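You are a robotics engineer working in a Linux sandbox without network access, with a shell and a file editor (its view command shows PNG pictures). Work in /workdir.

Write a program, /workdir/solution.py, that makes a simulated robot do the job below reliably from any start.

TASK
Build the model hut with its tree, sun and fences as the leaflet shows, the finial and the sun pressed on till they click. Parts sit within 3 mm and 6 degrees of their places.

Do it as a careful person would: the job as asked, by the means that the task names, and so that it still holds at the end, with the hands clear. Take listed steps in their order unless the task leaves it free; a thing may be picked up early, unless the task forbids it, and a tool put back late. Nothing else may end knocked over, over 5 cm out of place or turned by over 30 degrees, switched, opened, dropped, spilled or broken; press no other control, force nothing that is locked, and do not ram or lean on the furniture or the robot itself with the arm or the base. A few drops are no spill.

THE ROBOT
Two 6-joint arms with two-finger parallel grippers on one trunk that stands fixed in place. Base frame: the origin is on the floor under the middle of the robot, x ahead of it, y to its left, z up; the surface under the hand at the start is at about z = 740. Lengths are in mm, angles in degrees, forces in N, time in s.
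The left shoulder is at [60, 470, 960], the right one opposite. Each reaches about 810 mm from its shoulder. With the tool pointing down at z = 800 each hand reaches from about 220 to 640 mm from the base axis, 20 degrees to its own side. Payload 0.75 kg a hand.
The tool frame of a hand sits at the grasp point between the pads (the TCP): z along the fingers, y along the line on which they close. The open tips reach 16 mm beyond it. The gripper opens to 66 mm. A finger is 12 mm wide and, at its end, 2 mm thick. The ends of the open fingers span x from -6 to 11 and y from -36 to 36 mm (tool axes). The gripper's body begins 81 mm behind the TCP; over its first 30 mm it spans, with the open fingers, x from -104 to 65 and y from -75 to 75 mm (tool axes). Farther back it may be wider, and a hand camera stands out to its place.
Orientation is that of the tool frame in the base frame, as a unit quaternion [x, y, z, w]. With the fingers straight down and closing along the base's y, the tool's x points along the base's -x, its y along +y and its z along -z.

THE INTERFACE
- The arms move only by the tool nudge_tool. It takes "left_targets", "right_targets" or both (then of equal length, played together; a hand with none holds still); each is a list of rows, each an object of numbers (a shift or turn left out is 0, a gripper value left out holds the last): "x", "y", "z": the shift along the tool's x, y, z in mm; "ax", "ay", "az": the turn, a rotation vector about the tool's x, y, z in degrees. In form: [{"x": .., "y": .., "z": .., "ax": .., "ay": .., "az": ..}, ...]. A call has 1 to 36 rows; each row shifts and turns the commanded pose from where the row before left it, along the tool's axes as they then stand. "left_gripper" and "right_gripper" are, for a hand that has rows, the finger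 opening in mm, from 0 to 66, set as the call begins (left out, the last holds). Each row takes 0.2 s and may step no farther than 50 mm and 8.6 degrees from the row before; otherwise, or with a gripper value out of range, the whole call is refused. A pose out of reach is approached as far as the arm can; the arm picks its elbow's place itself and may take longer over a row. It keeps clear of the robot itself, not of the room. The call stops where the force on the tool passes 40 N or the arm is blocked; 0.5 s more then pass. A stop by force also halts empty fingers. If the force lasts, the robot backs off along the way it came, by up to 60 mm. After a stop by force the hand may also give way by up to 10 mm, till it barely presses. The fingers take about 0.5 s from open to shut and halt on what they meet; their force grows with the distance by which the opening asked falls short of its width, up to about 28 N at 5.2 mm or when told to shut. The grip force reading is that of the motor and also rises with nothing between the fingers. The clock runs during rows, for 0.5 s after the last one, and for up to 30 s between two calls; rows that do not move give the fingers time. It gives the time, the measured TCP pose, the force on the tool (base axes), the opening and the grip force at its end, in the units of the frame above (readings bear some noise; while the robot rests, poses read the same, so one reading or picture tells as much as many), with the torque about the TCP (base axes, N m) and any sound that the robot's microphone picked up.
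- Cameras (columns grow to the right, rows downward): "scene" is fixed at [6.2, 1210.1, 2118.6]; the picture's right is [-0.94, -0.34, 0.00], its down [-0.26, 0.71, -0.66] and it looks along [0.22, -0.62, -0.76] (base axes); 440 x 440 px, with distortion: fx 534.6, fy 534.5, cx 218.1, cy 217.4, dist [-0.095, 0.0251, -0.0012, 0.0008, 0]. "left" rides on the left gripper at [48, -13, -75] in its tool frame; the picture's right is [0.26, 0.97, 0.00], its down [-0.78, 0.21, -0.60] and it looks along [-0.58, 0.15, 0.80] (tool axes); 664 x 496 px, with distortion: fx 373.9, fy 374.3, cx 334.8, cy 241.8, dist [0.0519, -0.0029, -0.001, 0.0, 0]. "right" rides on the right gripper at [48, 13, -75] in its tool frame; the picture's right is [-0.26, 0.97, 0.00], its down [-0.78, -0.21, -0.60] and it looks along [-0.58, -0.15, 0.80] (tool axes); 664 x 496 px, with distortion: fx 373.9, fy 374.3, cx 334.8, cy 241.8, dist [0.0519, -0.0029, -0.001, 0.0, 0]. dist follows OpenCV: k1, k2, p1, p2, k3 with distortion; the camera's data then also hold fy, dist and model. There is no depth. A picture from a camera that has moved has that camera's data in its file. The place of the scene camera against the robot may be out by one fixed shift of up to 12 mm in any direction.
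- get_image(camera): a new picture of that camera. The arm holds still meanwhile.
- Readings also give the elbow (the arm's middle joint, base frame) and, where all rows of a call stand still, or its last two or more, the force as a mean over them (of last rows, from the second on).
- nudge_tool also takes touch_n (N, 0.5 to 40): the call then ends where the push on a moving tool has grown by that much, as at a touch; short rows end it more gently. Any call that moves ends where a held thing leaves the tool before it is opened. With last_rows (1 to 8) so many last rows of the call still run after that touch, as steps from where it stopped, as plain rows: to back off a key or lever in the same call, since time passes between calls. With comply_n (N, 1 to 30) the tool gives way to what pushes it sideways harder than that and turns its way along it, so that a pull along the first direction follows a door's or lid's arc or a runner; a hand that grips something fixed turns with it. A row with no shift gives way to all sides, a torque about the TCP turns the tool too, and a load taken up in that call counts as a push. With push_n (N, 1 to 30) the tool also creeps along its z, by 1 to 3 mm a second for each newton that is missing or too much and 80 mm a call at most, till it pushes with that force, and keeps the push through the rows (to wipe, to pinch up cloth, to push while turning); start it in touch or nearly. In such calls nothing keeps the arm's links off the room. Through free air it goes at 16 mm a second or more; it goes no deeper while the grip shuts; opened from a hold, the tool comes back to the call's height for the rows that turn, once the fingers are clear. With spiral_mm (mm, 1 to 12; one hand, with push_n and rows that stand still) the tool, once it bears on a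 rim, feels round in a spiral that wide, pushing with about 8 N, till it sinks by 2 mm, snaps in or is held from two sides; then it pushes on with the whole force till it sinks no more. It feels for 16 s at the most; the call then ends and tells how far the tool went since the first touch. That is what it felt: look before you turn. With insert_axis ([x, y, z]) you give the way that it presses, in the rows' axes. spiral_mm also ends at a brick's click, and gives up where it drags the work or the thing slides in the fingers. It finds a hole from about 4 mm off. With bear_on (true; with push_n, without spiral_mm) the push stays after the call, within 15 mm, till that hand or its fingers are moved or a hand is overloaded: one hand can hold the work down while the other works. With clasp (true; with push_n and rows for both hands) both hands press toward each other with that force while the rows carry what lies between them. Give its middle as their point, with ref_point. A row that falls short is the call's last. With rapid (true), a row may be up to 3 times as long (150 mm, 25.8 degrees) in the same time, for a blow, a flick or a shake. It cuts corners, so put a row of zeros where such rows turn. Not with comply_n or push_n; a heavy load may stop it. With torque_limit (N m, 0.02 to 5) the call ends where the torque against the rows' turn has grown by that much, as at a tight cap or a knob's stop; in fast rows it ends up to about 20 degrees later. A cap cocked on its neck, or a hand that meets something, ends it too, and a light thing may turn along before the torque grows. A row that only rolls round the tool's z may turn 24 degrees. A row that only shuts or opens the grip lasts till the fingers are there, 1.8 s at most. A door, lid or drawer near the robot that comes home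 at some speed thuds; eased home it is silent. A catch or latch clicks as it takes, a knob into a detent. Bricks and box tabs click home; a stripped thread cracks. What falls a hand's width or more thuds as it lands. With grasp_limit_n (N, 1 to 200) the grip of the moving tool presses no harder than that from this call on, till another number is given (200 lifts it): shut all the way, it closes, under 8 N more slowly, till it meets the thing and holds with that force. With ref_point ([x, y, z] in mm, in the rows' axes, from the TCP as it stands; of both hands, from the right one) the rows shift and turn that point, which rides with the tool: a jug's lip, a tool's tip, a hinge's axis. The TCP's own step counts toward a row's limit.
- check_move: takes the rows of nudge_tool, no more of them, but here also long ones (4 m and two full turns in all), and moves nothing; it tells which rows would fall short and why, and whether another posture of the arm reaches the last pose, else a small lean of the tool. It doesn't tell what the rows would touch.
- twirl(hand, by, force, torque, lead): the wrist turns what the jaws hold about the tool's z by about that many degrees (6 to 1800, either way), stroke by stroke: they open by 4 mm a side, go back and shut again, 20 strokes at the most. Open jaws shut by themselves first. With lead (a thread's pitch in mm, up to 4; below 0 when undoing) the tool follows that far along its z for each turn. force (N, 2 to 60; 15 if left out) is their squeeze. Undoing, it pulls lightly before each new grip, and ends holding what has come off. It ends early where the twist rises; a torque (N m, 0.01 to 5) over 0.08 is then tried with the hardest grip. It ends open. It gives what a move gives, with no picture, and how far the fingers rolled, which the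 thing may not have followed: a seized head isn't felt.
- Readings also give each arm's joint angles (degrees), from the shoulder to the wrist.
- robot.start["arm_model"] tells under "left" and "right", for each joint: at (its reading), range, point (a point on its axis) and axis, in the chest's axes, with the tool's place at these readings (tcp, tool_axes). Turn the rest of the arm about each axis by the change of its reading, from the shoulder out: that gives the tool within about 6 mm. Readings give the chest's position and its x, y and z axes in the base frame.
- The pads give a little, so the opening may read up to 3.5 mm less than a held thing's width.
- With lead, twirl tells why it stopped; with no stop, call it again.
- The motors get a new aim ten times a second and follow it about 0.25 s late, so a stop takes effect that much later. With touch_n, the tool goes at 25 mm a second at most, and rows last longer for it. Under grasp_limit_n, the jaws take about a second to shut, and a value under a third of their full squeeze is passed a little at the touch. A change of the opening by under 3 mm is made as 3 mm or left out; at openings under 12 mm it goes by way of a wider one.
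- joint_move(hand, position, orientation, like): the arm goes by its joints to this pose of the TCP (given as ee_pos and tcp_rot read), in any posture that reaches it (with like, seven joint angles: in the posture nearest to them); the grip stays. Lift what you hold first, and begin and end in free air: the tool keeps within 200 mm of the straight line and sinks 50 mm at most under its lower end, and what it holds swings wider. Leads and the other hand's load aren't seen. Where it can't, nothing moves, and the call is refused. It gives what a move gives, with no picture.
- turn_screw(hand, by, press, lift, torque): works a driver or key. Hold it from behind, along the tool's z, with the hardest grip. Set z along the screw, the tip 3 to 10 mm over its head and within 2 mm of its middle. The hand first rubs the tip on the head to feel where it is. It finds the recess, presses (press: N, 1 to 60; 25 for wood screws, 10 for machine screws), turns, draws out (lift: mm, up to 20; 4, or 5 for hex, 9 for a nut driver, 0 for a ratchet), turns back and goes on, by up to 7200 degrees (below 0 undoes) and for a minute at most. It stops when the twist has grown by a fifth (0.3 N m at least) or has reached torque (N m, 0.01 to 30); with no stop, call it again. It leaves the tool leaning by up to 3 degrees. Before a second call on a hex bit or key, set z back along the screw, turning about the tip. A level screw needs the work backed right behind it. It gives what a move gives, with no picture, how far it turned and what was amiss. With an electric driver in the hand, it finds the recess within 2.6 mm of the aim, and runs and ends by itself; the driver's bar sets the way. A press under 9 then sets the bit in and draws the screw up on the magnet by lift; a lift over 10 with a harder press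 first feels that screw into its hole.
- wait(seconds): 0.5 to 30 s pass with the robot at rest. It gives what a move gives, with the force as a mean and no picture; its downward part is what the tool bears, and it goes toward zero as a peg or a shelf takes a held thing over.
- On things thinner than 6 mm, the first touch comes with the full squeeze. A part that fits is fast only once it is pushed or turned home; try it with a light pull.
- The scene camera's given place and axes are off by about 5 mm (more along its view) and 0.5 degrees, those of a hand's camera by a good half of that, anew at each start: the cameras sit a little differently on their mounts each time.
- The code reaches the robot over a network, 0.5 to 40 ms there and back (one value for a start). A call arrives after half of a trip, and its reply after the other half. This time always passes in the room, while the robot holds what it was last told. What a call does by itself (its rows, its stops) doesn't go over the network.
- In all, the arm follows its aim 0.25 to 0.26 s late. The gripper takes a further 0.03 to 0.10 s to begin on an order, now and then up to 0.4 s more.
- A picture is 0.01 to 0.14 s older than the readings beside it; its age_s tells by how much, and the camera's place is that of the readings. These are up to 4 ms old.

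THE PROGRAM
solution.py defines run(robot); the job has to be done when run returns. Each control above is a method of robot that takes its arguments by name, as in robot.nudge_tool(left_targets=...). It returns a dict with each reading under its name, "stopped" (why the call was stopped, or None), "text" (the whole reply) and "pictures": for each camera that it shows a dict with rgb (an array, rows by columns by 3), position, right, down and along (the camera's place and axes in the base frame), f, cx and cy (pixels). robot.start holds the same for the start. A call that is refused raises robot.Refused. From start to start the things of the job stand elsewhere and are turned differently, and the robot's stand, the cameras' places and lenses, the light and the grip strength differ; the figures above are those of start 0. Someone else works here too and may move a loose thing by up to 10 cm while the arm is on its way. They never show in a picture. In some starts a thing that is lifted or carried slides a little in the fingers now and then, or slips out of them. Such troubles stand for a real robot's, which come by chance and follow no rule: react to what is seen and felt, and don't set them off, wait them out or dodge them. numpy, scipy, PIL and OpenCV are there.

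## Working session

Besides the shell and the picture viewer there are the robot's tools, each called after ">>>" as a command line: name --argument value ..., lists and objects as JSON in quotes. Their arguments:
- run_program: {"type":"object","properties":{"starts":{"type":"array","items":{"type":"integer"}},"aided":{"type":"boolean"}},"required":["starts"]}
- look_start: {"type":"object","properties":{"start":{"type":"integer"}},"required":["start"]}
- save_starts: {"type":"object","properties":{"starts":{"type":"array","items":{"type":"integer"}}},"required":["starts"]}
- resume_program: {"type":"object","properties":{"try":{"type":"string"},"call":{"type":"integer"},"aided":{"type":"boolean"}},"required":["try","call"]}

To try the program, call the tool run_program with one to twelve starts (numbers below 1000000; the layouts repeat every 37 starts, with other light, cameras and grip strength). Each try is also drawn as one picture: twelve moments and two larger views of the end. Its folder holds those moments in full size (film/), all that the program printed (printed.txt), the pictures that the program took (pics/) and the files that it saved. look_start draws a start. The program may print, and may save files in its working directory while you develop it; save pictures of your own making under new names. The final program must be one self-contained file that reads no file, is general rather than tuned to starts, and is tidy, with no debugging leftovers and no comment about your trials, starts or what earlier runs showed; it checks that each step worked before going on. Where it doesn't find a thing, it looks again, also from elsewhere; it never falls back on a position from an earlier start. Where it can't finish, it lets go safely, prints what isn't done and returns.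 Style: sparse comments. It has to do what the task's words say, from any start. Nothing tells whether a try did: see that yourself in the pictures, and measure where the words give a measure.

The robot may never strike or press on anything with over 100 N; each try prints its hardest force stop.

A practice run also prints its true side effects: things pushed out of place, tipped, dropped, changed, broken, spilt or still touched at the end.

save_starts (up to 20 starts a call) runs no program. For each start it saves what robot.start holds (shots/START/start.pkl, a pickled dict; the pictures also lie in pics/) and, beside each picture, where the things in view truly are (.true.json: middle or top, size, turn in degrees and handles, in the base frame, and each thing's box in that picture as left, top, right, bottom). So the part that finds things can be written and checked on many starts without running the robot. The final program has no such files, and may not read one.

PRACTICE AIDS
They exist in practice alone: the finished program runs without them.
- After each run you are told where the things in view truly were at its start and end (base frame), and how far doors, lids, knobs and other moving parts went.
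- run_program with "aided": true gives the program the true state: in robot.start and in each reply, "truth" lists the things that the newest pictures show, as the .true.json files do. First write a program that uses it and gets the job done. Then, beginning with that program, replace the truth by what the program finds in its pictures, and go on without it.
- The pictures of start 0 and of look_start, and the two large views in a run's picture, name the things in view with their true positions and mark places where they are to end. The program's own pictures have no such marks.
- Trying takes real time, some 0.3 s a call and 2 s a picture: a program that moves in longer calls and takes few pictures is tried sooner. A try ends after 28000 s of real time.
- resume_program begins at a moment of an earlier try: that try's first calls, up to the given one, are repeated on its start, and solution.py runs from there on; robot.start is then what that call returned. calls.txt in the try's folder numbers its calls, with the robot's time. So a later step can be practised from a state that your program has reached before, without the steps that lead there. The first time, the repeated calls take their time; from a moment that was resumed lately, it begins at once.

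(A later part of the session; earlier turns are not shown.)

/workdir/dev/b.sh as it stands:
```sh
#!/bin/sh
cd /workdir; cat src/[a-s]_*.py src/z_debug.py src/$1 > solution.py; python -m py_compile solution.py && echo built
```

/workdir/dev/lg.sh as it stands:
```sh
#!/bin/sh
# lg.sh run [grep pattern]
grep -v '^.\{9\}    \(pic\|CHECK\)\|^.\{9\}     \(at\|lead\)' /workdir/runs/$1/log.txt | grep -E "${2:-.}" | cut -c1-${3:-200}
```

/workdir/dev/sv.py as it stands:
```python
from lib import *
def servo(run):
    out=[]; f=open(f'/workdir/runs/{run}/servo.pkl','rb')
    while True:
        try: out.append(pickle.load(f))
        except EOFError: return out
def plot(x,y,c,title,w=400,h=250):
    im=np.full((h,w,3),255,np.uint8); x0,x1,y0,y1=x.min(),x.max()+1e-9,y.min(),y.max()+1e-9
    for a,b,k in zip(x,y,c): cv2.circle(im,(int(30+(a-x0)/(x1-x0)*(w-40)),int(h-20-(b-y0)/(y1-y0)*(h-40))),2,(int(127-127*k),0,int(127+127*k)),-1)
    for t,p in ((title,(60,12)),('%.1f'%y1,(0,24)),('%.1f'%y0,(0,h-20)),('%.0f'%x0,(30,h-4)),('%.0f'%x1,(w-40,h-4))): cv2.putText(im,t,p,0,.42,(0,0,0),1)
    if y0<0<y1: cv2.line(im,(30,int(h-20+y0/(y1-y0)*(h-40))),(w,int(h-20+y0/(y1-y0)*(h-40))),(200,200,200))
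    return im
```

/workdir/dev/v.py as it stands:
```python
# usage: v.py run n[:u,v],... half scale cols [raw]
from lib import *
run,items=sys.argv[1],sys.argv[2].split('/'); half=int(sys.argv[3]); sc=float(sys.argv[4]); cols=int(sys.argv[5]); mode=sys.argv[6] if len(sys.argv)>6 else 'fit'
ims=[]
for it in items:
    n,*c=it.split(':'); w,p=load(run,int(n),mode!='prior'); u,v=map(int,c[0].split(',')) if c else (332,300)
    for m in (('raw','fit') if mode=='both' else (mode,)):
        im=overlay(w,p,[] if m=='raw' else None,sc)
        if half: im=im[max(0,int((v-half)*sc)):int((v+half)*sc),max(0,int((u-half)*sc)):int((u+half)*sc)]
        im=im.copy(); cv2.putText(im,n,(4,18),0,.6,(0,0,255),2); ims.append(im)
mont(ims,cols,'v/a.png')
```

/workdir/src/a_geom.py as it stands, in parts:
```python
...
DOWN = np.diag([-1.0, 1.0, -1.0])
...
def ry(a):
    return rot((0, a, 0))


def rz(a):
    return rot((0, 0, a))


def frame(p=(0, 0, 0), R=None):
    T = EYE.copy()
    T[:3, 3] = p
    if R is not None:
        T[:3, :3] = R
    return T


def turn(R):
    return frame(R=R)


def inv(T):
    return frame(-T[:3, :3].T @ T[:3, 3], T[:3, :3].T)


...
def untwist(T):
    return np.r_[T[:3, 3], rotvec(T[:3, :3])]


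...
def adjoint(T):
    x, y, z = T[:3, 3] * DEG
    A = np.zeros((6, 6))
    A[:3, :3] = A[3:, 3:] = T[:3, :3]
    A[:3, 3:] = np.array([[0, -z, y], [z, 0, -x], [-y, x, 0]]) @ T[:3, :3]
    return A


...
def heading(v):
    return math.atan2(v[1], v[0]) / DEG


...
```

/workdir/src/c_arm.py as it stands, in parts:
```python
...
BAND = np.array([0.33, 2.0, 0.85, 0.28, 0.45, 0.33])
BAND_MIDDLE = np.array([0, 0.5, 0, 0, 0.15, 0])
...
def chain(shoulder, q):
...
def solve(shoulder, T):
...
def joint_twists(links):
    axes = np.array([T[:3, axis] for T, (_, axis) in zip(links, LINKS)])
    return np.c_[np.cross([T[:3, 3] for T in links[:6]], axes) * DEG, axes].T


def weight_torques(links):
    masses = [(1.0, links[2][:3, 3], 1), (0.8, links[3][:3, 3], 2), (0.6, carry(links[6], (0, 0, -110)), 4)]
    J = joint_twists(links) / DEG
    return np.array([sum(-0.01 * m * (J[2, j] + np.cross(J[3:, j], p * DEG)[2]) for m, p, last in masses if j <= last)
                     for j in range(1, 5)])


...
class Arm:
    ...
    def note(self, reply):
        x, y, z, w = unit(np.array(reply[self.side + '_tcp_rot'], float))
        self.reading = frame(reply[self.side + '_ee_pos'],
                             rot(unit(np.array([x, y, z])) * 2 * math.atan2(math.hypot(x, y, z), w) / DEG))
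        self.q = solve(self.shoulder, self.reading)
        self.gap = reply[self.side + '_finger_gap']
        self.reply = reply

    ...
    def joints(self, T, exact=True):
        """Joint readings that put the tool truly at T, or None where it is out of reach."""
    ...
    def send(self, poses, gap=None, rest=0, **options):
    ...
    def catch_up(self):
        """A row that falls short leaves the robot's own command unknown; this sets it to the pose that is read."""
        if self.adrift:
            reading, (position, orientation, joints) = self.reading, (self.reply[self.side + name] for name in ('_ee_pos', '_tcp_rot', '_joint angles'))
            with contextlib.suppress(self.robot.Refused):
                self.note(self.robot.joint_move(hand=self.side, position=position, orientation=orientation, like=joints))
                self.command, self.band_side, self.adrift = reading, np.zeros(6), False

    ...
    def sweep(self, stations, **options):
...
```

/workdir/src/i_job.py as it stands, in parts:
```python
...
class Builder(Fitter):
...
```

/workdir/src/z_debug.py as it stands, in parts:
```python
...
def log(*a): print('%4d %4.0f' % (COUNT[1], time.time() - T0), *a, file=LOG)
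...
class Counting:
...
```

```bash
cd /workdir; for r in 026_start7 026_start11 026_start12 026_start16 026_start18; do echo == $r; dev/lg.sh $r 'ENTER (pw|dw|ww|fin)|GAUGE .* wall' 100 | cut -c1-5,11-; done
```

```text
== 026_start7
 211  ENTER pw True [-1.  1.] [3.5 0. ] [ 1.1  -0.62  1.09 -0.11 -0.21  0.05]
 215 GAUGE plain wall 0.99 [ 0.04 -0.21  0.22 -0.02  0.03  0.01] misfit 0.17 pic 57
 240  ENTER pw False [1. 1.] [3.5 0. ] [ 1.55 -0.69 66.45 -0.32 -0.39 -0.21]
 259  ENTER pw False [ 1. -1.] [3.5 0. ] [ 1.37 -1.61  4.44 -0.36 -0.46  0.08]
 277  ENTER pw True [-1.  1.] [3.5 0. ] [ 0.95 -1.13  0.6  -0.15 -0.22  0.02]
 281 GAUGE plain wall 0.99 [ 0.25 -0.27  0.02 -0.06  0.02 -0.23] misfit 0.34 pic 67
 305  ENTER dw False [1. 1.] [3.5 0. ] [ 1.41  1.66 70.5   0.18 -0.67 -0.11]
 322  ENTER dw True [ 1. -1.] [3.5 0. ] [-0.12 -0.14  0.35 -0.04 -0.18 -0.03]
 326 GAUGE door wall 0.91 [-0.01  0.51  0.52  0.01 -0.6  -0.42] misfit 0.34 pic 75
 352  ENTER ww True [-1.  1.] [3.5 0. ] [ 0.05 -0.38  0.66 -0.06 -0.14 -0.33]
 356 GAUGE window wall 0.95 [-0.24 -0.22  0.01 -0.03 -0.1   0.03] misfit 0.16 pic 81
 573  ENTER fin True [0.71 0.71] [0 0] [-0.76  0.97  1.09  0.19  0.5   0.  ]
== 026_start11
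 264  ENTER pw True [1. 1.] [3.5 0. ] [ 0.79  0.48  0.34 -0.19 -0.23  0.06]
 268 GAUGE plain wall 0.99 [-0.07  0.34 -0.   -0.17  0.27  0.27] misfit 0.29 pic 78
 298  ENTER pw True [-1.  1.] [3.5 0. ] [-0.5  -0.95  0.54  0.09  0.08  0.23]
 302 GAUGE plain wall 0.94 [ 0.23 -0.31  0.1   0.16 -0.05  0.15] misfit 0.23 pic 84
 327  ENTER dw True [1. 1.] [3.5 0. ] [ 0.94 -0.92  0.43 -0.26 -0.39 -0.03]
 331 GAUGE door wall 0.95 [ 0.2  -0.08  0.15 -0.19  0.07  0.14] misfit 0.22 pic 90
 358  ENTER ww True [-1.  1.] [3.5 0. ] [ 0.05 -0.09  0.29 -0.33  0.14 -0.34]
 362 GAUGE window wall 0.91 [ 0.19 -0.3   0.1   0.06 -0.35  0.04] misfit 0.23 pic 96
 476  ENTER fin True [0.71 0.71] [0 0] [-0.24  0.65  1.38  0.76 -0.29  0.  ]
== 026_start12
 374  ENTER pw False [1. 1.] [3.5 0. ] [ 2.19  3.03 69.79  0.46 -0.87 -0.02]
 392  ENTER pw True [-1. -1.] [3.5 0. ] [ 0.78  0.09  1.18  0.08 -0.39 -0.13]
 396 GAUGE plain wall 0.98 [-0.07  0.43  0.34 -0.17  0.1   0.15] misfit 0.37 pic 108
 423  ENTER pw True [1. 1.] [3.5 0. ] [ 0.66 -0.91  0.94 -0.08 -0.06 -0.14]
 427 GAUGE plain wall 0.88 [ 0.27 -0.76  0.26 -0.29 -0.03  0.02] misfit 0.28 pic 114
 455  ENTER dw True [1. 1.] [3.5 0. ] [-0.04  0.17  0.81  0.22 -0.11 -0.05]
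 459 GAUGE door wall 0.95 [-0.04  0.24  0.25 -0.11 -0.06  0.39] misfit 0.20 pic 120
 488  ENTER ww True [-1.  1.] [3.5 0. ] [-0.26  0.09  0.94 -0.26 -0.09  0.13]
 492 GAUGE window wall 0.93 [ 0.05 -0.48  0.14 -0.09 -0.39  0.17] misfit 0.11 pic 126
 608  ENTER fin False [0.71 0.71] [0 0] [-1.04  0.33 13.94  0.21  0.15 -0.  ]
 621  ENTER fin False [0.71 0.71] [0 0] [-1.65  0.58 13.75  0.47  0.57  0.  ]
 634  ENTER fin False [0.71 0.71] [0 0] [-1.36  1.81 13.55  0.41  0.63  0.  ]
 645  ENTER fin False [0.71 0.71] [0 0] [ 0.65 -0.27 15.61  0.38  0.43  0.  ]
 658  ENTER fin False [0.71 0.71] [0 0] [-0.31  1.12 14.12  0.23  0.35  0.  ]
 672  ENTER fin True [0.71 0.71] [0 0] [-1.15  1.14  1.03  0.48  0.4  -0.  ]
== 026_start16
 200  ENTER pw True [-1.  1.] [3.5 0. ] [-0.07 -0.56  0.63  0.05  0.1  -0.09]
 204 GAUGE plain wall 0.94 [-0.01 -0.22  0.16  0.07 -0.25  0.26] misfit 0.19 pic 55
 234  ENTER pw True [1. 1.] [3.5 0. ] [-0.36 -0.27  0.83 -0.18 -0.06  0.01]
 238 GAUGE plain wall 1.00 [ 0.04 -0.42 -0.13 -0.04  0.03 -0.02] misfit 0.14 pic 61
 265  ENTER dw True [-1.  1.] [3.5 0. ] [-0.66  0.69  1.04  0.41  0.67  0.14]
 269 GAUGE door wall 0.93 [-0.12  0.5   0.12  0.19  0.09 -0.03] misfit 0.07 pic 67
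 298  ENTER ww True [1. 1.] [3.5 0. ] [-0.37 -0.48  0.59  0.04  0.09 -0.01]
 302 GAUGE window wall 0.99 [-0.2  -0.39  0.08 -0.05 -0.27 -0.09] misfit 0.24 pic 73
 437  ENTER fin False [0.71 0.71] [0 0] [ 0.29  0.76 11.91 -0.05 -0.04  0.  ]
 453  ENTER fin True [0.71 0.71] [0 0] [-2.   -1.88  1.3  -0.73  0.44 -0.  ]
== 026_start18
 207  ENTER pw True [1. 1.] [3.5 0. ] [ 1.49  1.94  0.49  0.24  0.03 -0.25]
 211 GAUGE plain wall 0.98 [-0.02  1.01  0.16  0.19  0.   -0.58] misfit 0.86 pic 56
 241  ENTER pw False [1. 1.] [3.5 0. ] [ 2.97  1.98  7.47  0.57 -0.79  0.15]
 258  ENTER pw False [ 1. -1.] [3.5 0. ] [ 2.95  1.75  7.76  0.58 -1.15  0.06]
 271  ENTER pw False [-1.  1.] [3.5 0. ] [ 2.2   1.44 70.01  0.46 -0.32  0.06]
 289  ENTER pw False [-1. -1.] [3.5 0. ] [ 3.23  1.87  6.68  0.39 -0.64  0.17]
 307  ENTER pw False [1. 1.] [3.5 0. ] [ 4.34  2.51  5.79  0.56 -1.2   0.3 ]
 325  ENTER pw False [ 1. -1.] [3.5 0. ] [ 3.64  1.57  7.6   0.62 -1.38  0.23]
 341  ENTER pw False [-1.  1.] [3.5 0. ] [ 3.97  1.79  6.71  0.02 -0.94  0.5 ]
 406  ENTER pw False [1. 1.] [3.5 0. ] [ 0.92  1.36 66.9   0.44 -0.39  0.28]
 424  ENTER pw False [ 1. -1.] [3.5 0. ] [ 3.73  1.41  5.83  0.47 -0.85  0.09]
 442  ENTER pw False [1. 1.] [3.5 0. ] [ 3.22  1.65  8.12  0.81 -0.71 -0.12]
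 460  ENTER pw False [-1. -1.] [3.5 0. ] [ 4.24  2.35  6.62  0.62 -0.95  0.01]
 473  ENTER pw False [1. 1.] [3.5 0. ] [ 2.89  2.44 69.53  0.51 -0.73  0.12]
 491  ENTER pw False [ 1. -1.] [3.5 0. ] [ 3.93  1.87  9.71  0.36 -0.99  0.26]
 511  ENTER pw True [-1.  1.] [3.5 0. ] [ 2.45 -0.54  0.18 -0.   -0.49 -0.15]
 515 GAUGE plain wall 0.87 [-0.31  2.41  0.81  2.11 -0.    0.64] misfit 0.49 pic 104
 542  ENTER dw True [-1.  1.] [3.5 0. ] [-0.98  1.7   0.3   0.12  0.33  0.47]
 546 GAUGE door wall 0.91 [-0.72  1.86  0.29  0.13  0.39  1.68] misfit 0.26 pic 110
 571  ENTER ww False [1. 1.] [3.5 0. ] [ 0.84  0.23 62.2   0.47 -0.62 -0.22]
 588  ENTER ww True [ 1. -1.] [3.5 0. ] [ 1.39  0.3   0.36 -0.09  0.01 -0.03]
 592 GAUGE window wall 0.98 [-1.49  0.27 -0.12 -0.16  0.26 -0.11] misfit 0.68 pic 118
 805  ENTER fin True [0.71 0.71] [0 0] [-0.29 -0.91  0.76 -0.2   0.35 -0.  ]
```

```bash
cd /workdir; awk '$1>=215 && $1<=258' runs/026_start18/log.txt | grep -v ' pic [0-9]* [lr] ' | cut -c1-190; awk '$1>=455 && $1<=464' runs/026_start10/log.txt | grep -v ' pic [0-9]* [lr] '| cut -c1-190; dev/lg.sh 026_start18 'TAKE plain|sight' 200 | sed -n 5,22p
```

```text
 223  385  held 5.0 [-1.82 -0.14 -4.44 -0.61  0.   -0.19]
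 227  399  sight 0.99 hold [ -0.65   0.1  -54.19] rel [  0.58   3.34 102.36   0.99   2.87  -0.24] seat [-0.88  2.34 -0.44] pic 60
 228  400     at [-2.43 -0.15 77.78 -0.    3.58 -0.13] err [-0.69 -0.15  0.56] F [0.6, -0.8, 3.8]
 229  401     at [-1.51  1.06 76.61  0.16  3.53  0.19] err [ 0.23  1.06 -0.62] F [-2.2, 1.2, 1.7]
 230  402     at [-1.62  0.8  76.17  0.07  3.47  0.18] err [0.11 0.8  1.95] F [5.6, -4.1, 1.6]
 231  402     at [-3.38 -1.28 70.05 -0.23  3.7  -0.22] err [-1.64 -1.28 -4.17] F [10.0, -8.6, 0.8]
 232  403     at [-1.4   0.01 73.54  0.02  3.32 -0.19] err [ 0.33  0.01 -0.69] F [-8.2, 6.8, -2.1]
 233  403     at [-1.25  0.88 77.21  0.16  3.54 -0.12] err [0.49 0.88 2.99] F [-9.4, 7.3, -1.4]
 234  404     at [-1.6  -0.53 72.84 -0.09  3.5   0.23] err [ 0.13 -0.53 -1.39] F [9.5, -7.2, 0.1]
 235  408     at [ 0.19 -0.53 58.53 -0.27  0.58 -0.01] err [-1.11 -0.53 -4.47] F [12.7, -9.4, -1.4]
 236  409     at [ 0.15  0.78 47.01 -0.03 -0.07 -0.03] err [0.15 0.78 2.48] F [1.3, -0.5, 2.7]
 237  411     at [-0.94 -0.04 34.61 -0.12  0.01  0.08] err [-0.94 -0.04  1.59] F [1.5, -1.9, 2.3]
 238  412     at [-1.23  0.02 20.75 -0.08  0.3   0.02] err [-1.23  0.02  0.15] F [2.9, -1.5, 4.5]
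 239  414     at [-0.81  0.95 13.79  0.18  0.07 -0.07] err [-0.81  0.95  7.03] F [-0.8, 4.0, 9.5]
 240  416     at [ 2.    1.92  9.57  0.51 -0.68  0.1 ] err [2.   1.92 9.78] F [1.2, -0.8, 12.6]
 241  417     at [ 2.97  1.98  7.47  0.57 -0.79  0.15] err [ 2.97  1.98 14.47] F [-3.0, 3.2, 15.4]
 241  417  ENTER pw False [1. 1.] [3.5 0. ] [ 2.97  1.98  7.47  0.57 -0.79  0.15]
 245  424  sight 0.98 hold [ -5.07  -0.06 -53.81] rel [-5.82  0.56 98.71  0.07  8.68 -0.22] seat [-0.71  2.3  -0.37] pic 62
 246  425     at [-3.28 -0.44 71.86 -0.55  4.04 -0.03] err [-1.55 -0.44 -5.36] F [12.6, -8.9, -0.4]
 247  426     at [-2.42 -1.6  73.4  -0.26  3.81 -0.2 ] err [-0.69 -1.6  -3.82] F [8.4, -6.0, -2.5]
 248  427     at [-2.58 -0.33 74.64  0.25  3.85  0.14] err [-0.85 -0.33  0.42] F [8.2, -6.5, -1.3]
 249  427     at [ 0.34  0.65 74.75  0.2   2.88  0.11] err [2.07 0.65 0.52] F [6.8, -5.0, 1.0]
 250  428     at [-2.01  0.43 76.62  0.15  3.39  0.07] err [-0.28  0.43  2.4 ] F [-8.4, 5.6, -2.6]
 251  428     at [-1.88  0.49 76.82  0.15  3.39  0.08] err [-0.15  0.49  2.6 ] F [-8.4, 6.4, -0.9]
 252  429     at [-0.97  1.26 77.08  0.12  3.25 -0.16] err [0.76 1.26 2.86] F [-9.1, 6.0, -1.6]
 253  433     at [-1.52 -0.59 58.14 -0.36  0.28 -0.2 ] err [-2.82 -0.59 -4.86] F [11.6, -9.4, -1.8]
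 254  434     at [-0.36  0.21 44.25  0.12  0.03  0.21] err [-0.36  0.21  0.11] F [1.4, -0.7, 3.3]
 255  436     at [-0.63 -1.21 31.08 -0.16  0.   -0.34] err [-0.63 -1.21  0.83] F [2.4, -0.8, 3.4]
 256  437     at [-1.16 -0.55 19.34 -0.02  0.09 -0.04] err [-1.16 -0.55  2.26] F [-0.5, 0.8, 4.6]
 257  439     at [-0.85  0.66 13.09  0.3  -0.24 -0.05] err [-0.85  0.66  7.74] F [-1.6, 3.3, 9.7]
 258  440     at [ 2.95  1.75  7.76  0.58 -1.15  0.06] err [ 2.95  1.75 13.67] F [-6.0, 5.2, 13.7]
 258  440  ENTER pw False [ 1. -1.] [3.5 0. ] [ 2.95  1.75  7.76  0.58 -1.15  0.06]
 455  862     at [-0.46  0.39 73.64  0.21  3.42 -0.04] err [ 0.57  0.33 -0.58] F [-3.2, 2.3, 1.1]
 456  862     at [-1.61 -1.37 76.16 -0.41  3.67 -0.  ] err [-0.58 -1.43  1.94] F [-4.1, 2.9, 0.0]
 457  863     at [-2.3  -1.21 69.14 -0.39  3.85  0.46] err [-1.26 -1.27 -5.09] F [2.3, -1.0, 2.6]
 458  867     at [ 2.42  0.14 60.02 -0.36  0.07 -0.26] err [ 0.42  0.08 -2.98] F [16.2, -9.6, -1.5]
 459  869     at [ 1.47  0.24 46.05  0.09 -0.27  0.02] err [1.47 0.24 0.02] F [6.1, -3.6, 2.4]
 460  871     at [ 2.26  1.06 37.98  0.41 -0.52 -0.11] err [2.26 1.06 5.93] F [3.2, -1.9, 2.9]
 461  872     at [ 2.58  1.19 27.68  0.2  -0.53  0.02] err [2.58 1.19 3.71] F [3.8, -1.7, 3.3]
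 462  874     at [ 3.17  1.33 21.1   0.36 -0.68  0.09] err [3.17 1.33 7.41] F [1.3, -1.0, 5.6]
 463  876     at [ 2.82  1.03 16.73  0.36 -0.79 -0.16] err [2.82 1.03 9.63] F [-3.2, 1.6, 5.9]
 464  878     at [ 3.34  2.93 13.38  0.58 -1.2   0.  ] err [ 3.34  2.93 15.65] F [-0.6, 2.7, 11.6]
 464  878  ENTER pw False [1. 1.] [3.5 0. ] [ 3.34  2.93 13.38  0.58 -1.2   0.  ]
 180  323 TAKE plain wall left cost 1.4 lean 0 [ 0.  0. 52.] 6 22 22 from [566.8 360.  748. ] yaw 96 tilt 0.0 to [452.  77. 766.] pic 51
 194  348  sight 0.91 hold [ -2.85   0.   -58.42] rel [ -5.81   3.15 101.35  -0.06   4.38  -0.84] seat [-2.65 -0.48 -0.24] pic 54
 211  369 TAKE plain wall left cost 1.4 lean 0 [ 0.  0. 52.] 6 22 22 from [555.3 469.1 748. ] yaw 96 tilt 0.0 to [483. 129. 766.] pic 57
 227  399  sight 0.99 hold [ -0.65   0.1  -54.19] rel [  0.58   3.34 102.36   0.99   2.87  -0.24] seat [-0.88  2.34 -0.44] pic 60
 245  424  sight 0.98 hold [ -5.07  -0.06 -53.81] rel [-5.82  0.56 98.71  0.07  8.68 -0.22] seat [-0.71  2.3  -0.37] pic 62
 262  447  sight 1.00 hold [ -8.98   0.2  -53.08] rel [-3.35 -0.13 91.74  0.06  2.01 -0.07] seat [-0.73  2.3  -0.32] pic 64
 275  462  sight 0.99 hold [ -8.68  -0.04 -53.03] rel [ 1.04 -2.41 91.79 -0.5  -3.79 -0.07] seat [-0.77  2.29 -0.29] pic 66
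 293  489  sight 0.99 hold [-12.71  -0.03 -51.61] rel [-8.2   0.66 98.62  0.39  8.68  0.27] seat [-0.8   2.31 -0.26] pic 68
 311  515  sight 0.99 hold [-17.62  -0.19 -49.26] rel [ -4.89  -0.82 100.67   0.02  10.2   -0.3 ] seat [-0.84  2.29 -0.23] pic 70
 329  542  sight 1.00 hold [-21.43   0.15 -46.91] rel [-4.22 -0.93 93.52  0.47  2.92  0.15] seat [-0.86  2.28 -0.21] pic 72
 380  648 TAKE plain wall left cost 1.4 lean 0 [ 0.  0. 52.] 6 22 22 from [343.5  49.6 766. ] yaw 45 tilt 0.1 to [483. 130. 766.] pic 87
 396  674  sight 0.98 hold [ -2.32  -0.11 -60.89] rel [-0.79 -0.12 98.28  0.42  2.56 -0.31] seat [-0.6   2.35 -0.19] pic 90
 410  690  sight 0.98 hold [  2.43   0.08 -60.42] rel [ 4.43  0.48 99.82  0.87 -2.55 -0.16] seat [-0.59  2.41 -0.16] pic 92
 428  716  sight 0.96 hold [ -2.87  -0.4  -60.35] rel [-6.01 -1.43 98.36 -0.54  8.78 -0.03] seat [-0.52  2.4  -0.16] pic 94
 446  742  sight 0.98 hold [ -7.4   -0.31 -59.79] rel [-4.92  0.02 92.32  0.14  2.19 -0.01] seat [-0.53  2.41 -0.15] pic 96
 464  768  sight 0.99 hold [-12.75  -0.23 -58.34] rel [-7.46  0.26 99.08  0.32  9.26 -0.24] seat [-0.55  2.37 -0.14] pic 98
 477  784  sight 0.98 hold [-11.29  -0.04 -58.48] rel [ 0.12  0.48 98.58  0.93  1.34  0.03] seat [-0.56  2.34 -0.14] pic 100
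 495  811  sight 0.99 hold [-16.23  -0.1  -57.07] rel [-4.69 -1.06 94.05 -0.03  2.69  0.12] seat [-0.59  2.35 -0.12] pic 102
```

```bash
cd /workdir; cat > src/t_micro.py <<'EOF'
def run(robot):
    c=Counting(robot); h=Builder(c); a=h.arms[0]; rng=np.random.default_rng(0)
    pos=(450,100,900)
    T=frame(pos, rz(heading(np.array(pos)-a.shoulder))@ry(-10)@DOWN)
    a.sweep([a.joints(T)],rest=3)
    a.adrift=True; a.catch_up()
    base=a.command; D=np.array([2,4,3,2,2,2.])
    def test(label,P,n=8,rest=1,tail=()):
        g=solve(a.shoulder,P)
        a.send([chain(a.shoulder,g-D)[6]],rest=1)
        a.send([chain(a.shoulder,g-D*w)[6] for w in [*np.linspace(1,0,n+1)[1:-1],*tail,0]],rest=rest)
        log(label,a.q-g,untwist(inv(P)@a.reading))
    for k in range(6): test('same',base)
    for th in np.arange(0.1,1.3,0.1): test('pitch %.1f'%th,base@turn(ry(th)))
    for k in range(5): test('rest4',base,rest=4)
    for k in range(5): test('tail',base,tail=(0.06,0.03,0.015))
    for k in range(5): test('n3',base,n=3)
    log({k:v for k,v in a.reply.items() if k!='pictures'})
EOF
dev/b.sh t_micro.py
```

```text
built
```

>>> run_program --starts '[13]'

```text
start 13: the program ran to its end; ended at 120 s after 68 calls; force stops 0; side effects: none; picture: runs/027_start13/film.png
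truly, at the start (base frame, mm): model lawn middle [460.0, 46.0, 753.0], turned -160.0 degrees; grooved corner post middle [349.0, 455.0, 789.0], turned -95.0 degrees; grooved corner post middle [344.0, 400.0, 789.0], turned -95.0 degrees; grooved corner post middle [340.0, 344.0, 789.0], turned -95.0 degrees; grooved corner post middle [335.0, 288.0, 789.0], turned -95.0 degrees; door wall middle [484.0, 415.0, 783.0], turned -95.0 degrees; window wall middle [475.0, 305.0, 783.0], turned -95.0 degrees; plain wall middle [559.0, 409.0, 783.0], turned -95.0 degrees; plain wall middle [550.0, 299.0, 783.0], turned -95.0 degrees; picket fence middle [412.0, 421.0, 770.0], turned -95.0 degrees; picket fence middle [403.0, 311.0, 770.0], turned -95.0 degrees; large roof tier middle [532.0, -278.0, 772.0], turned -95.0 degrees; medium roof tier middle [380.0, -255.0, 776.0], turned -95.0 degrees; small roof tier middle [350.0, -381.0, 775.0], turned -95.0 degrees; tree trunk middle [437.0, -415.0, 801.0], turned -95.0 degrees; large tree crown middle [496.0, -409.0, 769.0], turned -95.0 degrees
truly, at the end (base frame, mm): model lawn middle [460.0, 46.0, 753.0], turned -160.0 degrees; grooved corner post middle [349.0, 455.0, 789.0], turned -95.0 degrees; grooved corner post middle [344.0, 400.0, 789.0], turned -95.0 degrees; grooved corner post middle [340.0, 344.0, 789.0], turned -95.0 degrees; grooved corner post middle [335.0, 288.0, 789.0], turned -95.0 degrees; door wall middle [484.0, 415.0, 783.0], turned -95.0 degrees; window wall middle [475.0, 305.0, 783.0], turned -95.0 degrees; plain wall middle [559.0, 409.0, 783.0], turned -95.0 degrees; plain wall middle [550.0, 299.0, 783.0], turned -95.0 degrees; picket fence middle [412.0, 421.0, 770.0], turned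 -95.0 degrees; picket fence middle [403.0, 311.0, 770.0], turned -95.0 degrees; large roof tier middle [532.0, -278.0, 772.0], turned -95.0 degrees; medium roof tier middle [380.0, -255.0, 776.0], turned -95.0 degrees; small roof tier middle [350.0, -381.0, 775.0], turned -95.0 degrees; tree trunk middle [437.0, -415.0, 801.0], turned -95.0 degrees; large tree crown middle [496.0, -409.0, 769.0], turned -95.0 degrees
```

```bash
cd /workdir; cut -c11-1500 runs/027_start13/log.txt
```

```text
same [-0.08  0.14  0.24 -0.07 -0.18 -0.16] [ 1.18 -0.98  2.43  0.08  0.21 -0.11]
same [-0.14 -0.02  0.52 -0.1  -0.18 -0.21] [ 2.31 -1.66  2.22  0.12  0.31 -0.12]
same [-0.03 -0.19  0.29  0.06 -0.21 -0.16] [ 0.44 -0.06 -0.38 -0.05 -0.11 -0.1 ]
same [-0.16 -0.18  0.41  0.14 -0.19 -0.06] [ 1.23 -1.1   0.28 -0.09  0.04  0.16]
same [-0.09 -0.1   0.29  0.1  -0.05 -0.23] [ 1.25 -0.54  0.48 -0.07  0.14 -0.1 ]
same [-0.25 -0.09  0.21  0.32 -0.03 -0.73] [ 0.85 -1.32  0.15 -0.24  0.08 -0.34]
pitch 0.1 [-0.01 -0.15  0.38 -0.1  -0.12  0.14] [ 1.39 -0.39  0.46  0.09  0.12  0.1 ]
pitch 0.2 [-0.07  0.21 -0.29  0.14  0.28 -0.48] [-0.12 -0.22  0.53 -0.12  0.2  -0.35]
pitch 0.3 [-0.19 -0.25  0.74  0.12 -0.38 -0.12] [ 2.26 -1.37  1.23 -0.08  0.11  0.11]
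pitch 0.4 [ 0.05 -0.42  0.66  0.04 -0.13  0.03] [ 2.24  0.55 -0.69 -0.04  0.11  0.  ]
pitch 0.5 [-0.15  0.3  -0.29  0.24  0.29 -0.48] [ 0.18 -0.64  1.39 -0.19  0.31 -0.24]
pitch 0.6 [-0.29 -0.    0.31  0.38 -0.06 -0.68] [ 1.58 -1.53  1.45 -0.3   0.25 -0.23]
pitch 0.7 [-0.07  0.13  0.07 -0.11 -0.22 -0.43] [-0.01 -1.    1.52  0.11 -0.01 -0.41]
pitch 0.8 [-0.11  0.06  0.36  0.06 -0.09 -0.03] [ 1.89 -0.89  2.22 -0.03  0.33  0.11]
pitch 0.9 [ 0.04  0.16 -0.   -0.   -0.06 -0.26] [ 0.15  0.35  1.4  -0.    0.09 -0.3 ]
pitch 1.0 [-0.01  0.26 -0.08  0.08 -0.05 -0.45] [ 0.04  0.13  2.02 -0.07  0.13 -0.4 ]
pitch 1.1 [-0.    0.06  0.07  0.01  0.01 -0.16] [ 0.56  0.01  0.82 -0.01  0.14 -0.15]
pitch 1.2 [-0.29  0.06  0.35  0.37 -0.12 -0.6 ] [ 1.67 -1.53  2.16 -0.29  0.28 -0.17]
rest4 [-0.3  -0.18  0.7   0.17 -0.37 -0.72] [ 2.29 -2.29  1.62 -0.1   0.15 -0.35]
rest4 [-0.18 -0.5   1.01  0.37 -0.53 -0.78] [ 2.64 -0.5   0.23 -0.3  -0.03 -0.44]
rest4 [-0.35 -0.05  0.56  0.39 -0.28 -0.6 ] [ 2.16 -2.08  2.15 -0.29  0.23 -0.08]
rest4 [-0.05 -0.29  1.08  0.41 -0.4  -0.45] [ 4.08  0.86  2.42 -0.36  0.38 -0.22]
rest4 [-0.23 -0.23  0.53  0.24 -0.36 -0.58] [ 1.19 -1.46  0.39 -0.17 -0.06 -0.24]
tail [ 0.04 -0.57  1.13  0.18 -0.37 -0.03] [ 3.74  0.94  0.14 -0.17  0.19  0.02]
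tail [-0.21 -0.39  0.73  0.43 -0.21 -0.73] [ 2.44 -0.65 -0.14 -0.35  0.13 -0.33]
tail [-0.03 -0.54  1.09  0.4  -0.42 -0.53] [ 3.39  1.    0.2  -0.35  0.13 -0.33]
tail [-0.11 -0.56  1.01  0.33 -0.21 -0.23] [ 3.6   0.02 -0.34 -0.28  0.23  0.02]
tail [-0.12 -0.38  0.67  0.71 -0.28 -0.38] [ 1.85  1.11 -0.33 -0.61  0.    0.05]
n3 [ 0.04 -0.3   0.52  0.16 -0.28 -0.02] [ 1.21  0.88 -0.32 -0.15 -0.06  0.01]
n3 [ 0.24 -0.4   0.62  0.24 -0.24  0.16] [ 1.67  3.02 -0.7  -0.25 -0.02  0.02]
n3 [ 0.16  0.04 -0.01  0.35 -0.16 -0.43] [-0.51  2.6   0.3  -0.34 -0.13 -0.44]
n3 [ 0.19 -0.75  0.63  0.34 -0.01 -0.41] [ 1.61  2.82 -3.84 -0.34 -0.13 -0.44]
n3 [-0.08 -1.06  1.11  0.53  0.12 -0.75] [ 4.01  0.9  -4.38 -0.47  0.16 -0.43]
{'stopped': None, 'text': "t: 120.1\nleft_ee_pos: [447.2, 102.3, 903.1]\nleft_tcp_rot: [0.366, 0.926, -0.028, 0.083]\nleft_force: [-0.7, 0.1, 1.5]\nleft_torque: [-0.19, -0.13, 0.02]\nleft_finger_gap: 65.9\nleft_grasp_force: 0.0\nleft_joint angles: [43.7, 32.3, 0.0, 73.6, -0.6, 64.0, 0.8]\nleft_elbow: [212.0, 324.0, 1181.7]\nright_ee_pos: [375.1, -183.7, 1015.9]\nright_tcp_rot: [-0.001, 1.0, -0.005, -0.005]\nright_force: [-0.3, 0.3, 0.2]\nright_torque: [-0.02, 0.0, 0.02]\nright_finger_gap: 65.9\nright_grasp_force: 0.0\nright_joint angles: [42.3, 13.8, 0.0, 80.3, 0.0, 86.8, 42.2]\nright_elbow: [155.9, -383.2, 1237.0]\nleft joints allow a turn about the tool's z of: [170.0, -170.0]\nchest position: [-0.1, 0.0, 960.0]\nchest axes: [[1.0, 0.0, 0.0], [0.0, 1.0, 0.0], [0.0, 0.0, 1.0]]", 't': 120.1, 'left_ee_pos': [447.2, 102.3, 903.1], 'left_tcp_rot': [0.366, 0.926, -0.028, 0.083], 'left_force': [-0.7, 0.1, 1.5], 'left_torque': [-0.19, -0.13, 0.02], 'left_finger_gap': 65.9, 'left_grasp_force': 0.0, 'left_joint angles': [43.7, 32.3, 0.0, 73.6, -0.6, 64.0, 0.8], 'left_elbow':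 [212.0, 324.0, 1181.7], 'right_ee_pos': [375.1, -183.7, 1015.9], 'right_tcp_rot': [-0.001, 1.0, -0.005, -0.005], 'right_force': [-0.3, 0.3, 0.2], 'right_torque': [-0.02, 0.0, 0.02], 'right_finger_gap': 65.9, 'right_grasp_force': 0.0, 'right_joint angles': [42.3, 13.8, 0.0, 80.3, 0.0, 86.8, 42.2], 'right_elbow': [155.9, -383.2, 1237.0], "left joints allow a turn about the tool's z of": [170.0, -170.0], '
```

```bash
cd /workdir; cat > src/t_micro.py <<'EOF'
from scipy.spatial.transform import Rotation
def run(robot):
    c=Counting(robot); h=Builder(c); a=h.arms[0]; rng=np.random.default_rng(0)
    pos=(450,100,900)
    T=frame(pos, rz(heading(np.array(pos)-a.shoulder))@ry(-10)@DOWN)
    a.sweep([a.joints(T)],rest=3)
    base=a.reading; D=np.array([2,4,3,2,2,2.]); g=solve(a.shoulder,base)
    def jm(q):
        P=chain(a.shoulder,q)[6]; t=a.reply['t']
        a.note(c.joint_move(hand='left',position=list(map(float,P[:3,3])),orientation=list(map(float,Rotation.from_matrix(P[:3,:3]).as_quat())),like=a.reply['left_joint angles']))
        a.command=P
        return a.reply['t']-t
    for s in (1,-1):
      for k in range(4):
        jm(g-s*D); t=jm(g); log('jm',s,'%.1f'%t,a.q-g,untwist(inv(base)@a.reading))
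    jm(g-D); jm(g)
    for k in range(1,7):
        t=jm(g+0.1*k); log('step','%.1f'%t,a.q-g-0.1*k)
    for k in range(5,-12,-2):
        t=jm(g+0.1*k); log('back','%.1f'%t,a.q-g-0.1*k)
    jm(g-D); jm(g)
    for k in range(8):
        a.send([],rest=1); log('rest',a.q-g)
EOF
dev/b.sh t_micro.py
```

```text
built
```

>>> run_program --starts '[13]'

```text
start 13: the program ran to its end; ended at 37 s after 44 calls; force stops 0; side effects: none; picture: runs/028_start13/film.png
truly, at the start (base frame, mm): model lawn middle [460.0, 46.0, 753.0], turned -160.0 degrees; grooved corner post middle [349.0, 455.0, 789.0], turned -95.0 degrees; grooved corner post middle [344.0, 400.0, 789.0], turned -95.0 degrees; grooved corner post middle [340.0, 344.0, 789.0], turned -95.0 degrees; grooved corner post middle [335.0, 288.0, 789.0], turned -95.0 degrees; door wall middle [484.0, 415.0, 783.0], turned -95.0 degrees; window wall middle [475.0, 305.0, 783.0], turned -95.0 degrees; plain wall middle [559.0, 409.0, 783.0], turned -95.0 degrees; plain wall middle [550.0, 299.0, 783.0], turned -95.0 degrees; picket fence middle [412.0, 421.0, 770.0], turned -95.0 degrees; picket fence middle [403.0, 311.0, 770.0], turned -95.0 degrees; large roof tier middle [532.0, -278.0, 772.0], turned -95.0 degrees; medium roof tier middle [380.0, -255.0, 776.0], turned -95.0 degrees; small roof tier middle [350.0, -381.0, 775.0], turned -95.0 degrees; tree trunk middle [437.0, -415.0, 801.0], turned -95.0 degrees; large tree crown middle [496.0, -409.0, 769.0], turned -95.0 degrees
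truly, at the end (base frame, mm): model lawn middle [460.0, 46.0, 753.0], turned -160.0 degrees; grooved corner post middle [349.0, 455.0, 789.0], turned -95.0 degrees; grooved corner post middle [344.0, 400.0, 789.0], turned -95.0 degrees; grooved corner post middle [340.0, 344.0, 789.0], turned -95.0 degrees; grooved corner post middle [335.0, 288.0, 789.0], turned -95.0 degrees; door wall middle [484.0, 415.0, 783.0], turned -95.0 degrees; window wall middle [475.0, 305.0, 783.0], turned -95.0 degrees; plain wall middle [559.0, 409.0, 783.0], turned -95.0 degrees; plain wall middle [550.0, 299.0, 783.0], turned -95.0 degrees; picket fence middle [412.0, 421.0, 770.0], turned -95.0 degrees; picket fence middle [403.0, 311.0, 770.0], turned -95.0 degrees; large roof tier middle [532.0, -278.0, 772.0], turned -95.0 degrees; medium roof tier middle [380.0, -255.0, 776.0], turned -95.0 degrees; small roof tier middle [350.0, -381.0, 775.0], turned -95.0 degrees; tree trunk middle [437.0, -415.0, 801.0], turned -95.0 degrees; large tree crown middle [496.0, -409.0, 769.0], turned -95.0 degrees
```

```bash
cd /workdir; cut -c11-200 runs/028_start13/log.txt
```

```text
jm 1 0.8 [-0.2   0.29 -0.25  0.02 -0.28 -0.25] [-1.65 -1.81  1.4   0.02 -0.24 -0.04]
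jm 1 0.9 [-0.1   0.13 -0.09 -0.17 -0.23 -0.04] [-0.98 -1.44  0.78  0.17 -0.19 -0.02]
jm 1 0.8 [-0.12  0.34 -0.43 -0.09  0.06 -0.13] [-1.36 -1.45  1.05  0.1  -0.03 -0.05]
jm 1 0.9 [-0.26  0.19 -0.14  0.15 -0.25 -0.31] [-1.21 -2.01  1.02 -0.09 -0.21  0.01]
jm -1 0.8 [0.07 2.8  0.87 0.36 0.42 0.06] [14.81  1.68 28.98 -0.32  4.1   0.16]
jm -1 0.9 [ 0.11  2.85  0.83  0.24  0.38 -0.01] [14.57  1.67 29.23 -0.23  4.06  0.  ]
jm -1 0.8 [ 0.1   2.7   1.12  0.25  0.24 -0.02] [15.35  1.62 29.19 -0.23  4.06  0.  ]
jm -1 0.9 [0.17 2.87 0.85 0.07 0.4  0.12] [14.83  1.75 29.49 -0.08  4.12 -0.01]
step 0.8 [-0.09  0.35  0.12 -0.15 -0.04 -0.12]
step 0.7 [-0.06  0.29  0.22 -0.17  0.02 -0.12]
step 0.7 [-0.12  0.14  0.43 -0.16 -0.28 -0.26]
step 0.8 [-0.12  0.25  0.24 -0.12  0.05 -0.2 ]
step 0.7 [-0.08  0.23  0.06 -0.23 -0.06 -0.26]
step 0.8 [ 0.03  0.32 -0.07 -0.35 -0.05 -0.04]
back 0.7 [ 0.11  0.37  0.18 -0.08 -0.12 -0.02]
back 0.8 [0.15 0.61 0.34 0.09 0.18 0.18]
back 0.7 [0.13 0.77 0.6  0.13 0.17 0.22]
back 0.7 [0.13 0.98 0.76 0.17 0.2  0.27]
back 0.8 [ 0.25  1.19  0.68 -0.14  0.35  0.36]
back 0.7 [ 0.09  1.44  0.72  0.23  0.46 -0.01]
back 0.8 [ 0.24  1.57  0.62 -0.07  0.34  0.37]
back 0.7 [ 0.2   1.74  0.77 -0.    0.42  0.23]
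back 0.8 [0.21 1.88 0.95 0.02 0.24 0.34]
rest [-0.03  0.31  0.01 -0.17 -0.25  0.14]
rest [-0.02  0.28  0.11 -0.17 -0.33  0.15]
rest [-0.    0.31  0.1  -0.22 -0.23  0.18]
rest [ 0.01  0.28  0.19 -0.22 -0.29  0.19]
rest [ 0.02  0.34  0.14 -0.27 -0.19  0.23]
rest [ 0.    0.31  0.15 -0.27 -0.19  0.2 ]
rest [ 0.01  0.32  0.21 -0.27 -0.24  0.21]
rest [-0.03  0.33  0.21 -0.14 -0.21  0.08]
```

```bash
cd /workdir; cat > /tmp/a.py <<'EOF'
import sys; sys.path.insert(0,'/workdir/dev')
from sv import *
import glob,os
from scipy.optimize import minimize
runs=[os.path.basename(r) for r in sorted(glob.glob('/workdir/runs/02[36]*')) if '3_start13' not in r]
seqs=[]
for run in runs:
    S=servo(run)
    for side in ('left','right'):
        sh=np.array([60,470 if side=='left' else -470,960.])
        T=[s for s in S if s['arm']==side and s['lead'] is None and s['done'] and s['rest']]
        for s in T: s['load']=np.r_[0,weight_torques(chain(sh,s['q'])),0]; s['size']=np.abs(s['q']-s['q0']).max(); s['J']=(adjoint(frame(-chain(sh,s['q'])[6][:3,3]))@joint_twists(chain(sh,s['q'])))[:3]
        seqs.append(T)
def errs(j,p):
    h0,hl,a,b,al,bl,keep,ml=p; E=[]
    for T in seqs:
        m,dh=BAND_MIDDLE[j],0
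        for s in T:
            big=s['size']>5
            if big: dh*=keep
            h=h0+dh+hl*(s['load'][j]-8)*(j==1); mm=m+ml*(s['load'][j]-8)*(j==1)
            q0=s['q0'][j] if not big else s['path'][-2][j] if len(s['path'])>1 else s['q0'][j]
            pred=np.clip(q0,s['aim'][j]+mm-h,s['aim'][j]+mm+h); e=s['q'][j]-pred
            if not big: E.append(e)
            if pred!=q0 or abs(e)>0.1:
                side=np.sign(pred-q0) if pred!=q0 else np.sign(e)
                if pred==q0: e=s['q'][j]-(s['aim'][j]+mm-side*h)
                m+=(al if big else a)*e; dh-=(bl if big else b)*side*e
    return np.array(E)
for j in range(6):
    p0=np.array([BAND[j]/2,0,.7,0,.7,0,1,0]); f=lambda p: np.mean(np.abs(errs(j,p))**1.5)
    r=minimize(f,[BAND[j]/2,0.01,.4,0.05,.5,0.05,.8,0.01],method='Nelder-Mead',options=dict(maxfev=250,initial_simplex=np.array([BAND[j]/2,0.01,.4,0.05,.5,0.05,.8,0.01])+np.r_[np.zeros((1,8)),np.diag([.1,.03,.15,.1,.2,.1,-.3,.05])]))
    print(j,'now %.3f'%errs(j,p0).std(),'best %.3f'%errs(j,r.x).std(),r.x)
EOF
time python /tmp/a.py
```

```text
0 now 0.112 best 0.108 [ 0.15 -0.01  0.45  0.05  0.63 -0.07  0.57  0.02]
1 now 0.231 best 0.201 [ 1.08  0.04  0.54 -0.01  0.68 -0.03  0.61  0.08]
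2 now 0.342 best 0.327 [ 0.38 -0.    0.5   0.03  0.68 -0.01  0.6   0.03]
3 now 0.245 best 0.205 [ 0.13 -0.03  0.4  -0.01  1.    0.02  0.29 -0.03]
4 now 0.304 best 0.280 [ 0.18 -0.01  0.33 -0.02  0.69  0.01  0.39  0.03]
5 now 0.268 best 0.256 [ 0.15  0.    0.41 -0.    0.87 -0.    0.4  -0.  ]
real	1m14.042s
user	1m14.156s
sys	0m0.137s
```

```bash
cd /workdir; dev/lg.sh 026_start18 'pos' 170 | head -14; awk '$1>=186 && $1<=211' runs/026_start18/log.txt | grep ' pic [0-9]* [lr] ' | cut -c1-150; python dev/v.py 026_start18 49/50/53/54/55/56 332 0.62 3 fit >/dev/null
```

```text
  74  170 TAKE post left cost 1.5 lean 10 [ 0.  0. 50.] 20 36 36 from [357.8 307.6 748. ] yaw 6 tilt 0.0 to [491.  86. 754.] pic 27
  99  209  ENTER pos True [1. 1.] [7 7] [-0.58  0.29  0.16  0.3   0.13 -0.03]
 103  212 GAUGE post 0.94 [-0.03  0.08 -0.03 -0.07  0.03  0.07] misfit 0.04 pic 32
 103  213 TAKE post left cost 1.4 lean 0 [ 0.  0. 50.] 20 36 36 from [351.7 363.1 748. ] yaw 6 tilt 0.0 to [409.  67. 754.] pic 33
 123  243  ENTER pos True [1. 1.] [7 7] [-0.21 -0.12 -0.   -0.03  0.22  0.11]
 127  247 GAUGE post 0.99 [ 0.13 -0.32 -0.01  0.12 -0.09 -0.05] misfit 0.14 pic 38
 127  247 TAKE post left cost 1.3 lean 0 [ 0.  0. 50.] 20 36 36 from [345.7 418.6 748. ] yaw 6 tilt 0.0 to [471. 168. 754.] pic 39
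 149  280  ENTER pos True [ 1. -1.] [7 7] [ 0.23  0.3   0.35 -0.07 -0.29  0.05]
 153  284 GAUGE post 0.92 [-0.11 -0.25 -0.26 -0.01  0.02 -0.23] misfit 0.12 pic 44
 153  285 TAKE post left cost 1.3 lean 0 [ 0.  0. 50.] 20 36 36 from [339.7 475.  748. ] yaw 6 tilt 0.0 to [389. 148. 754.] pic 45
 176  318  ENTER pos True [ 1. -1.] [7 7] [ 1.6  -0.64  0.23  0.23 -0.02  0.02]
 180  323 GAUGE post 0.93 [-0.04  0.12  0.06 -0.17  0.16  0.05] misfit 0.09 pic 50
1119 1823 INSPECT pos:0.18 pos:0.18 pos:0.16 pos:0.15 pw:0.70 pw:0.24 dw:0.32 ww:0.35 lr:0.44 mr:0.61 sr:0.34 fin:0.44 pol:1.22 tru:0.24 lc:0.14 sc:0.24 sun:2.55 fen:0.12
 190  336    pic 52 l tra:100 pw:100
 194  347    pic 53 r law:99 tra:99 pw:88 pos:95 pos:96 pos:89 pos:93
 194  348    pic 54 l law:95 tra:100 pw:95 pos:62 pos:100 pos:100
 211  368    pic 55 r law:100 tra:95 pw:99 pos:94 pos:95 pos:90 pos:93
 211  369    pic 56 l law:95 tra:100 pw:97 pos:51 pos:89 pos:90 pos:90
```

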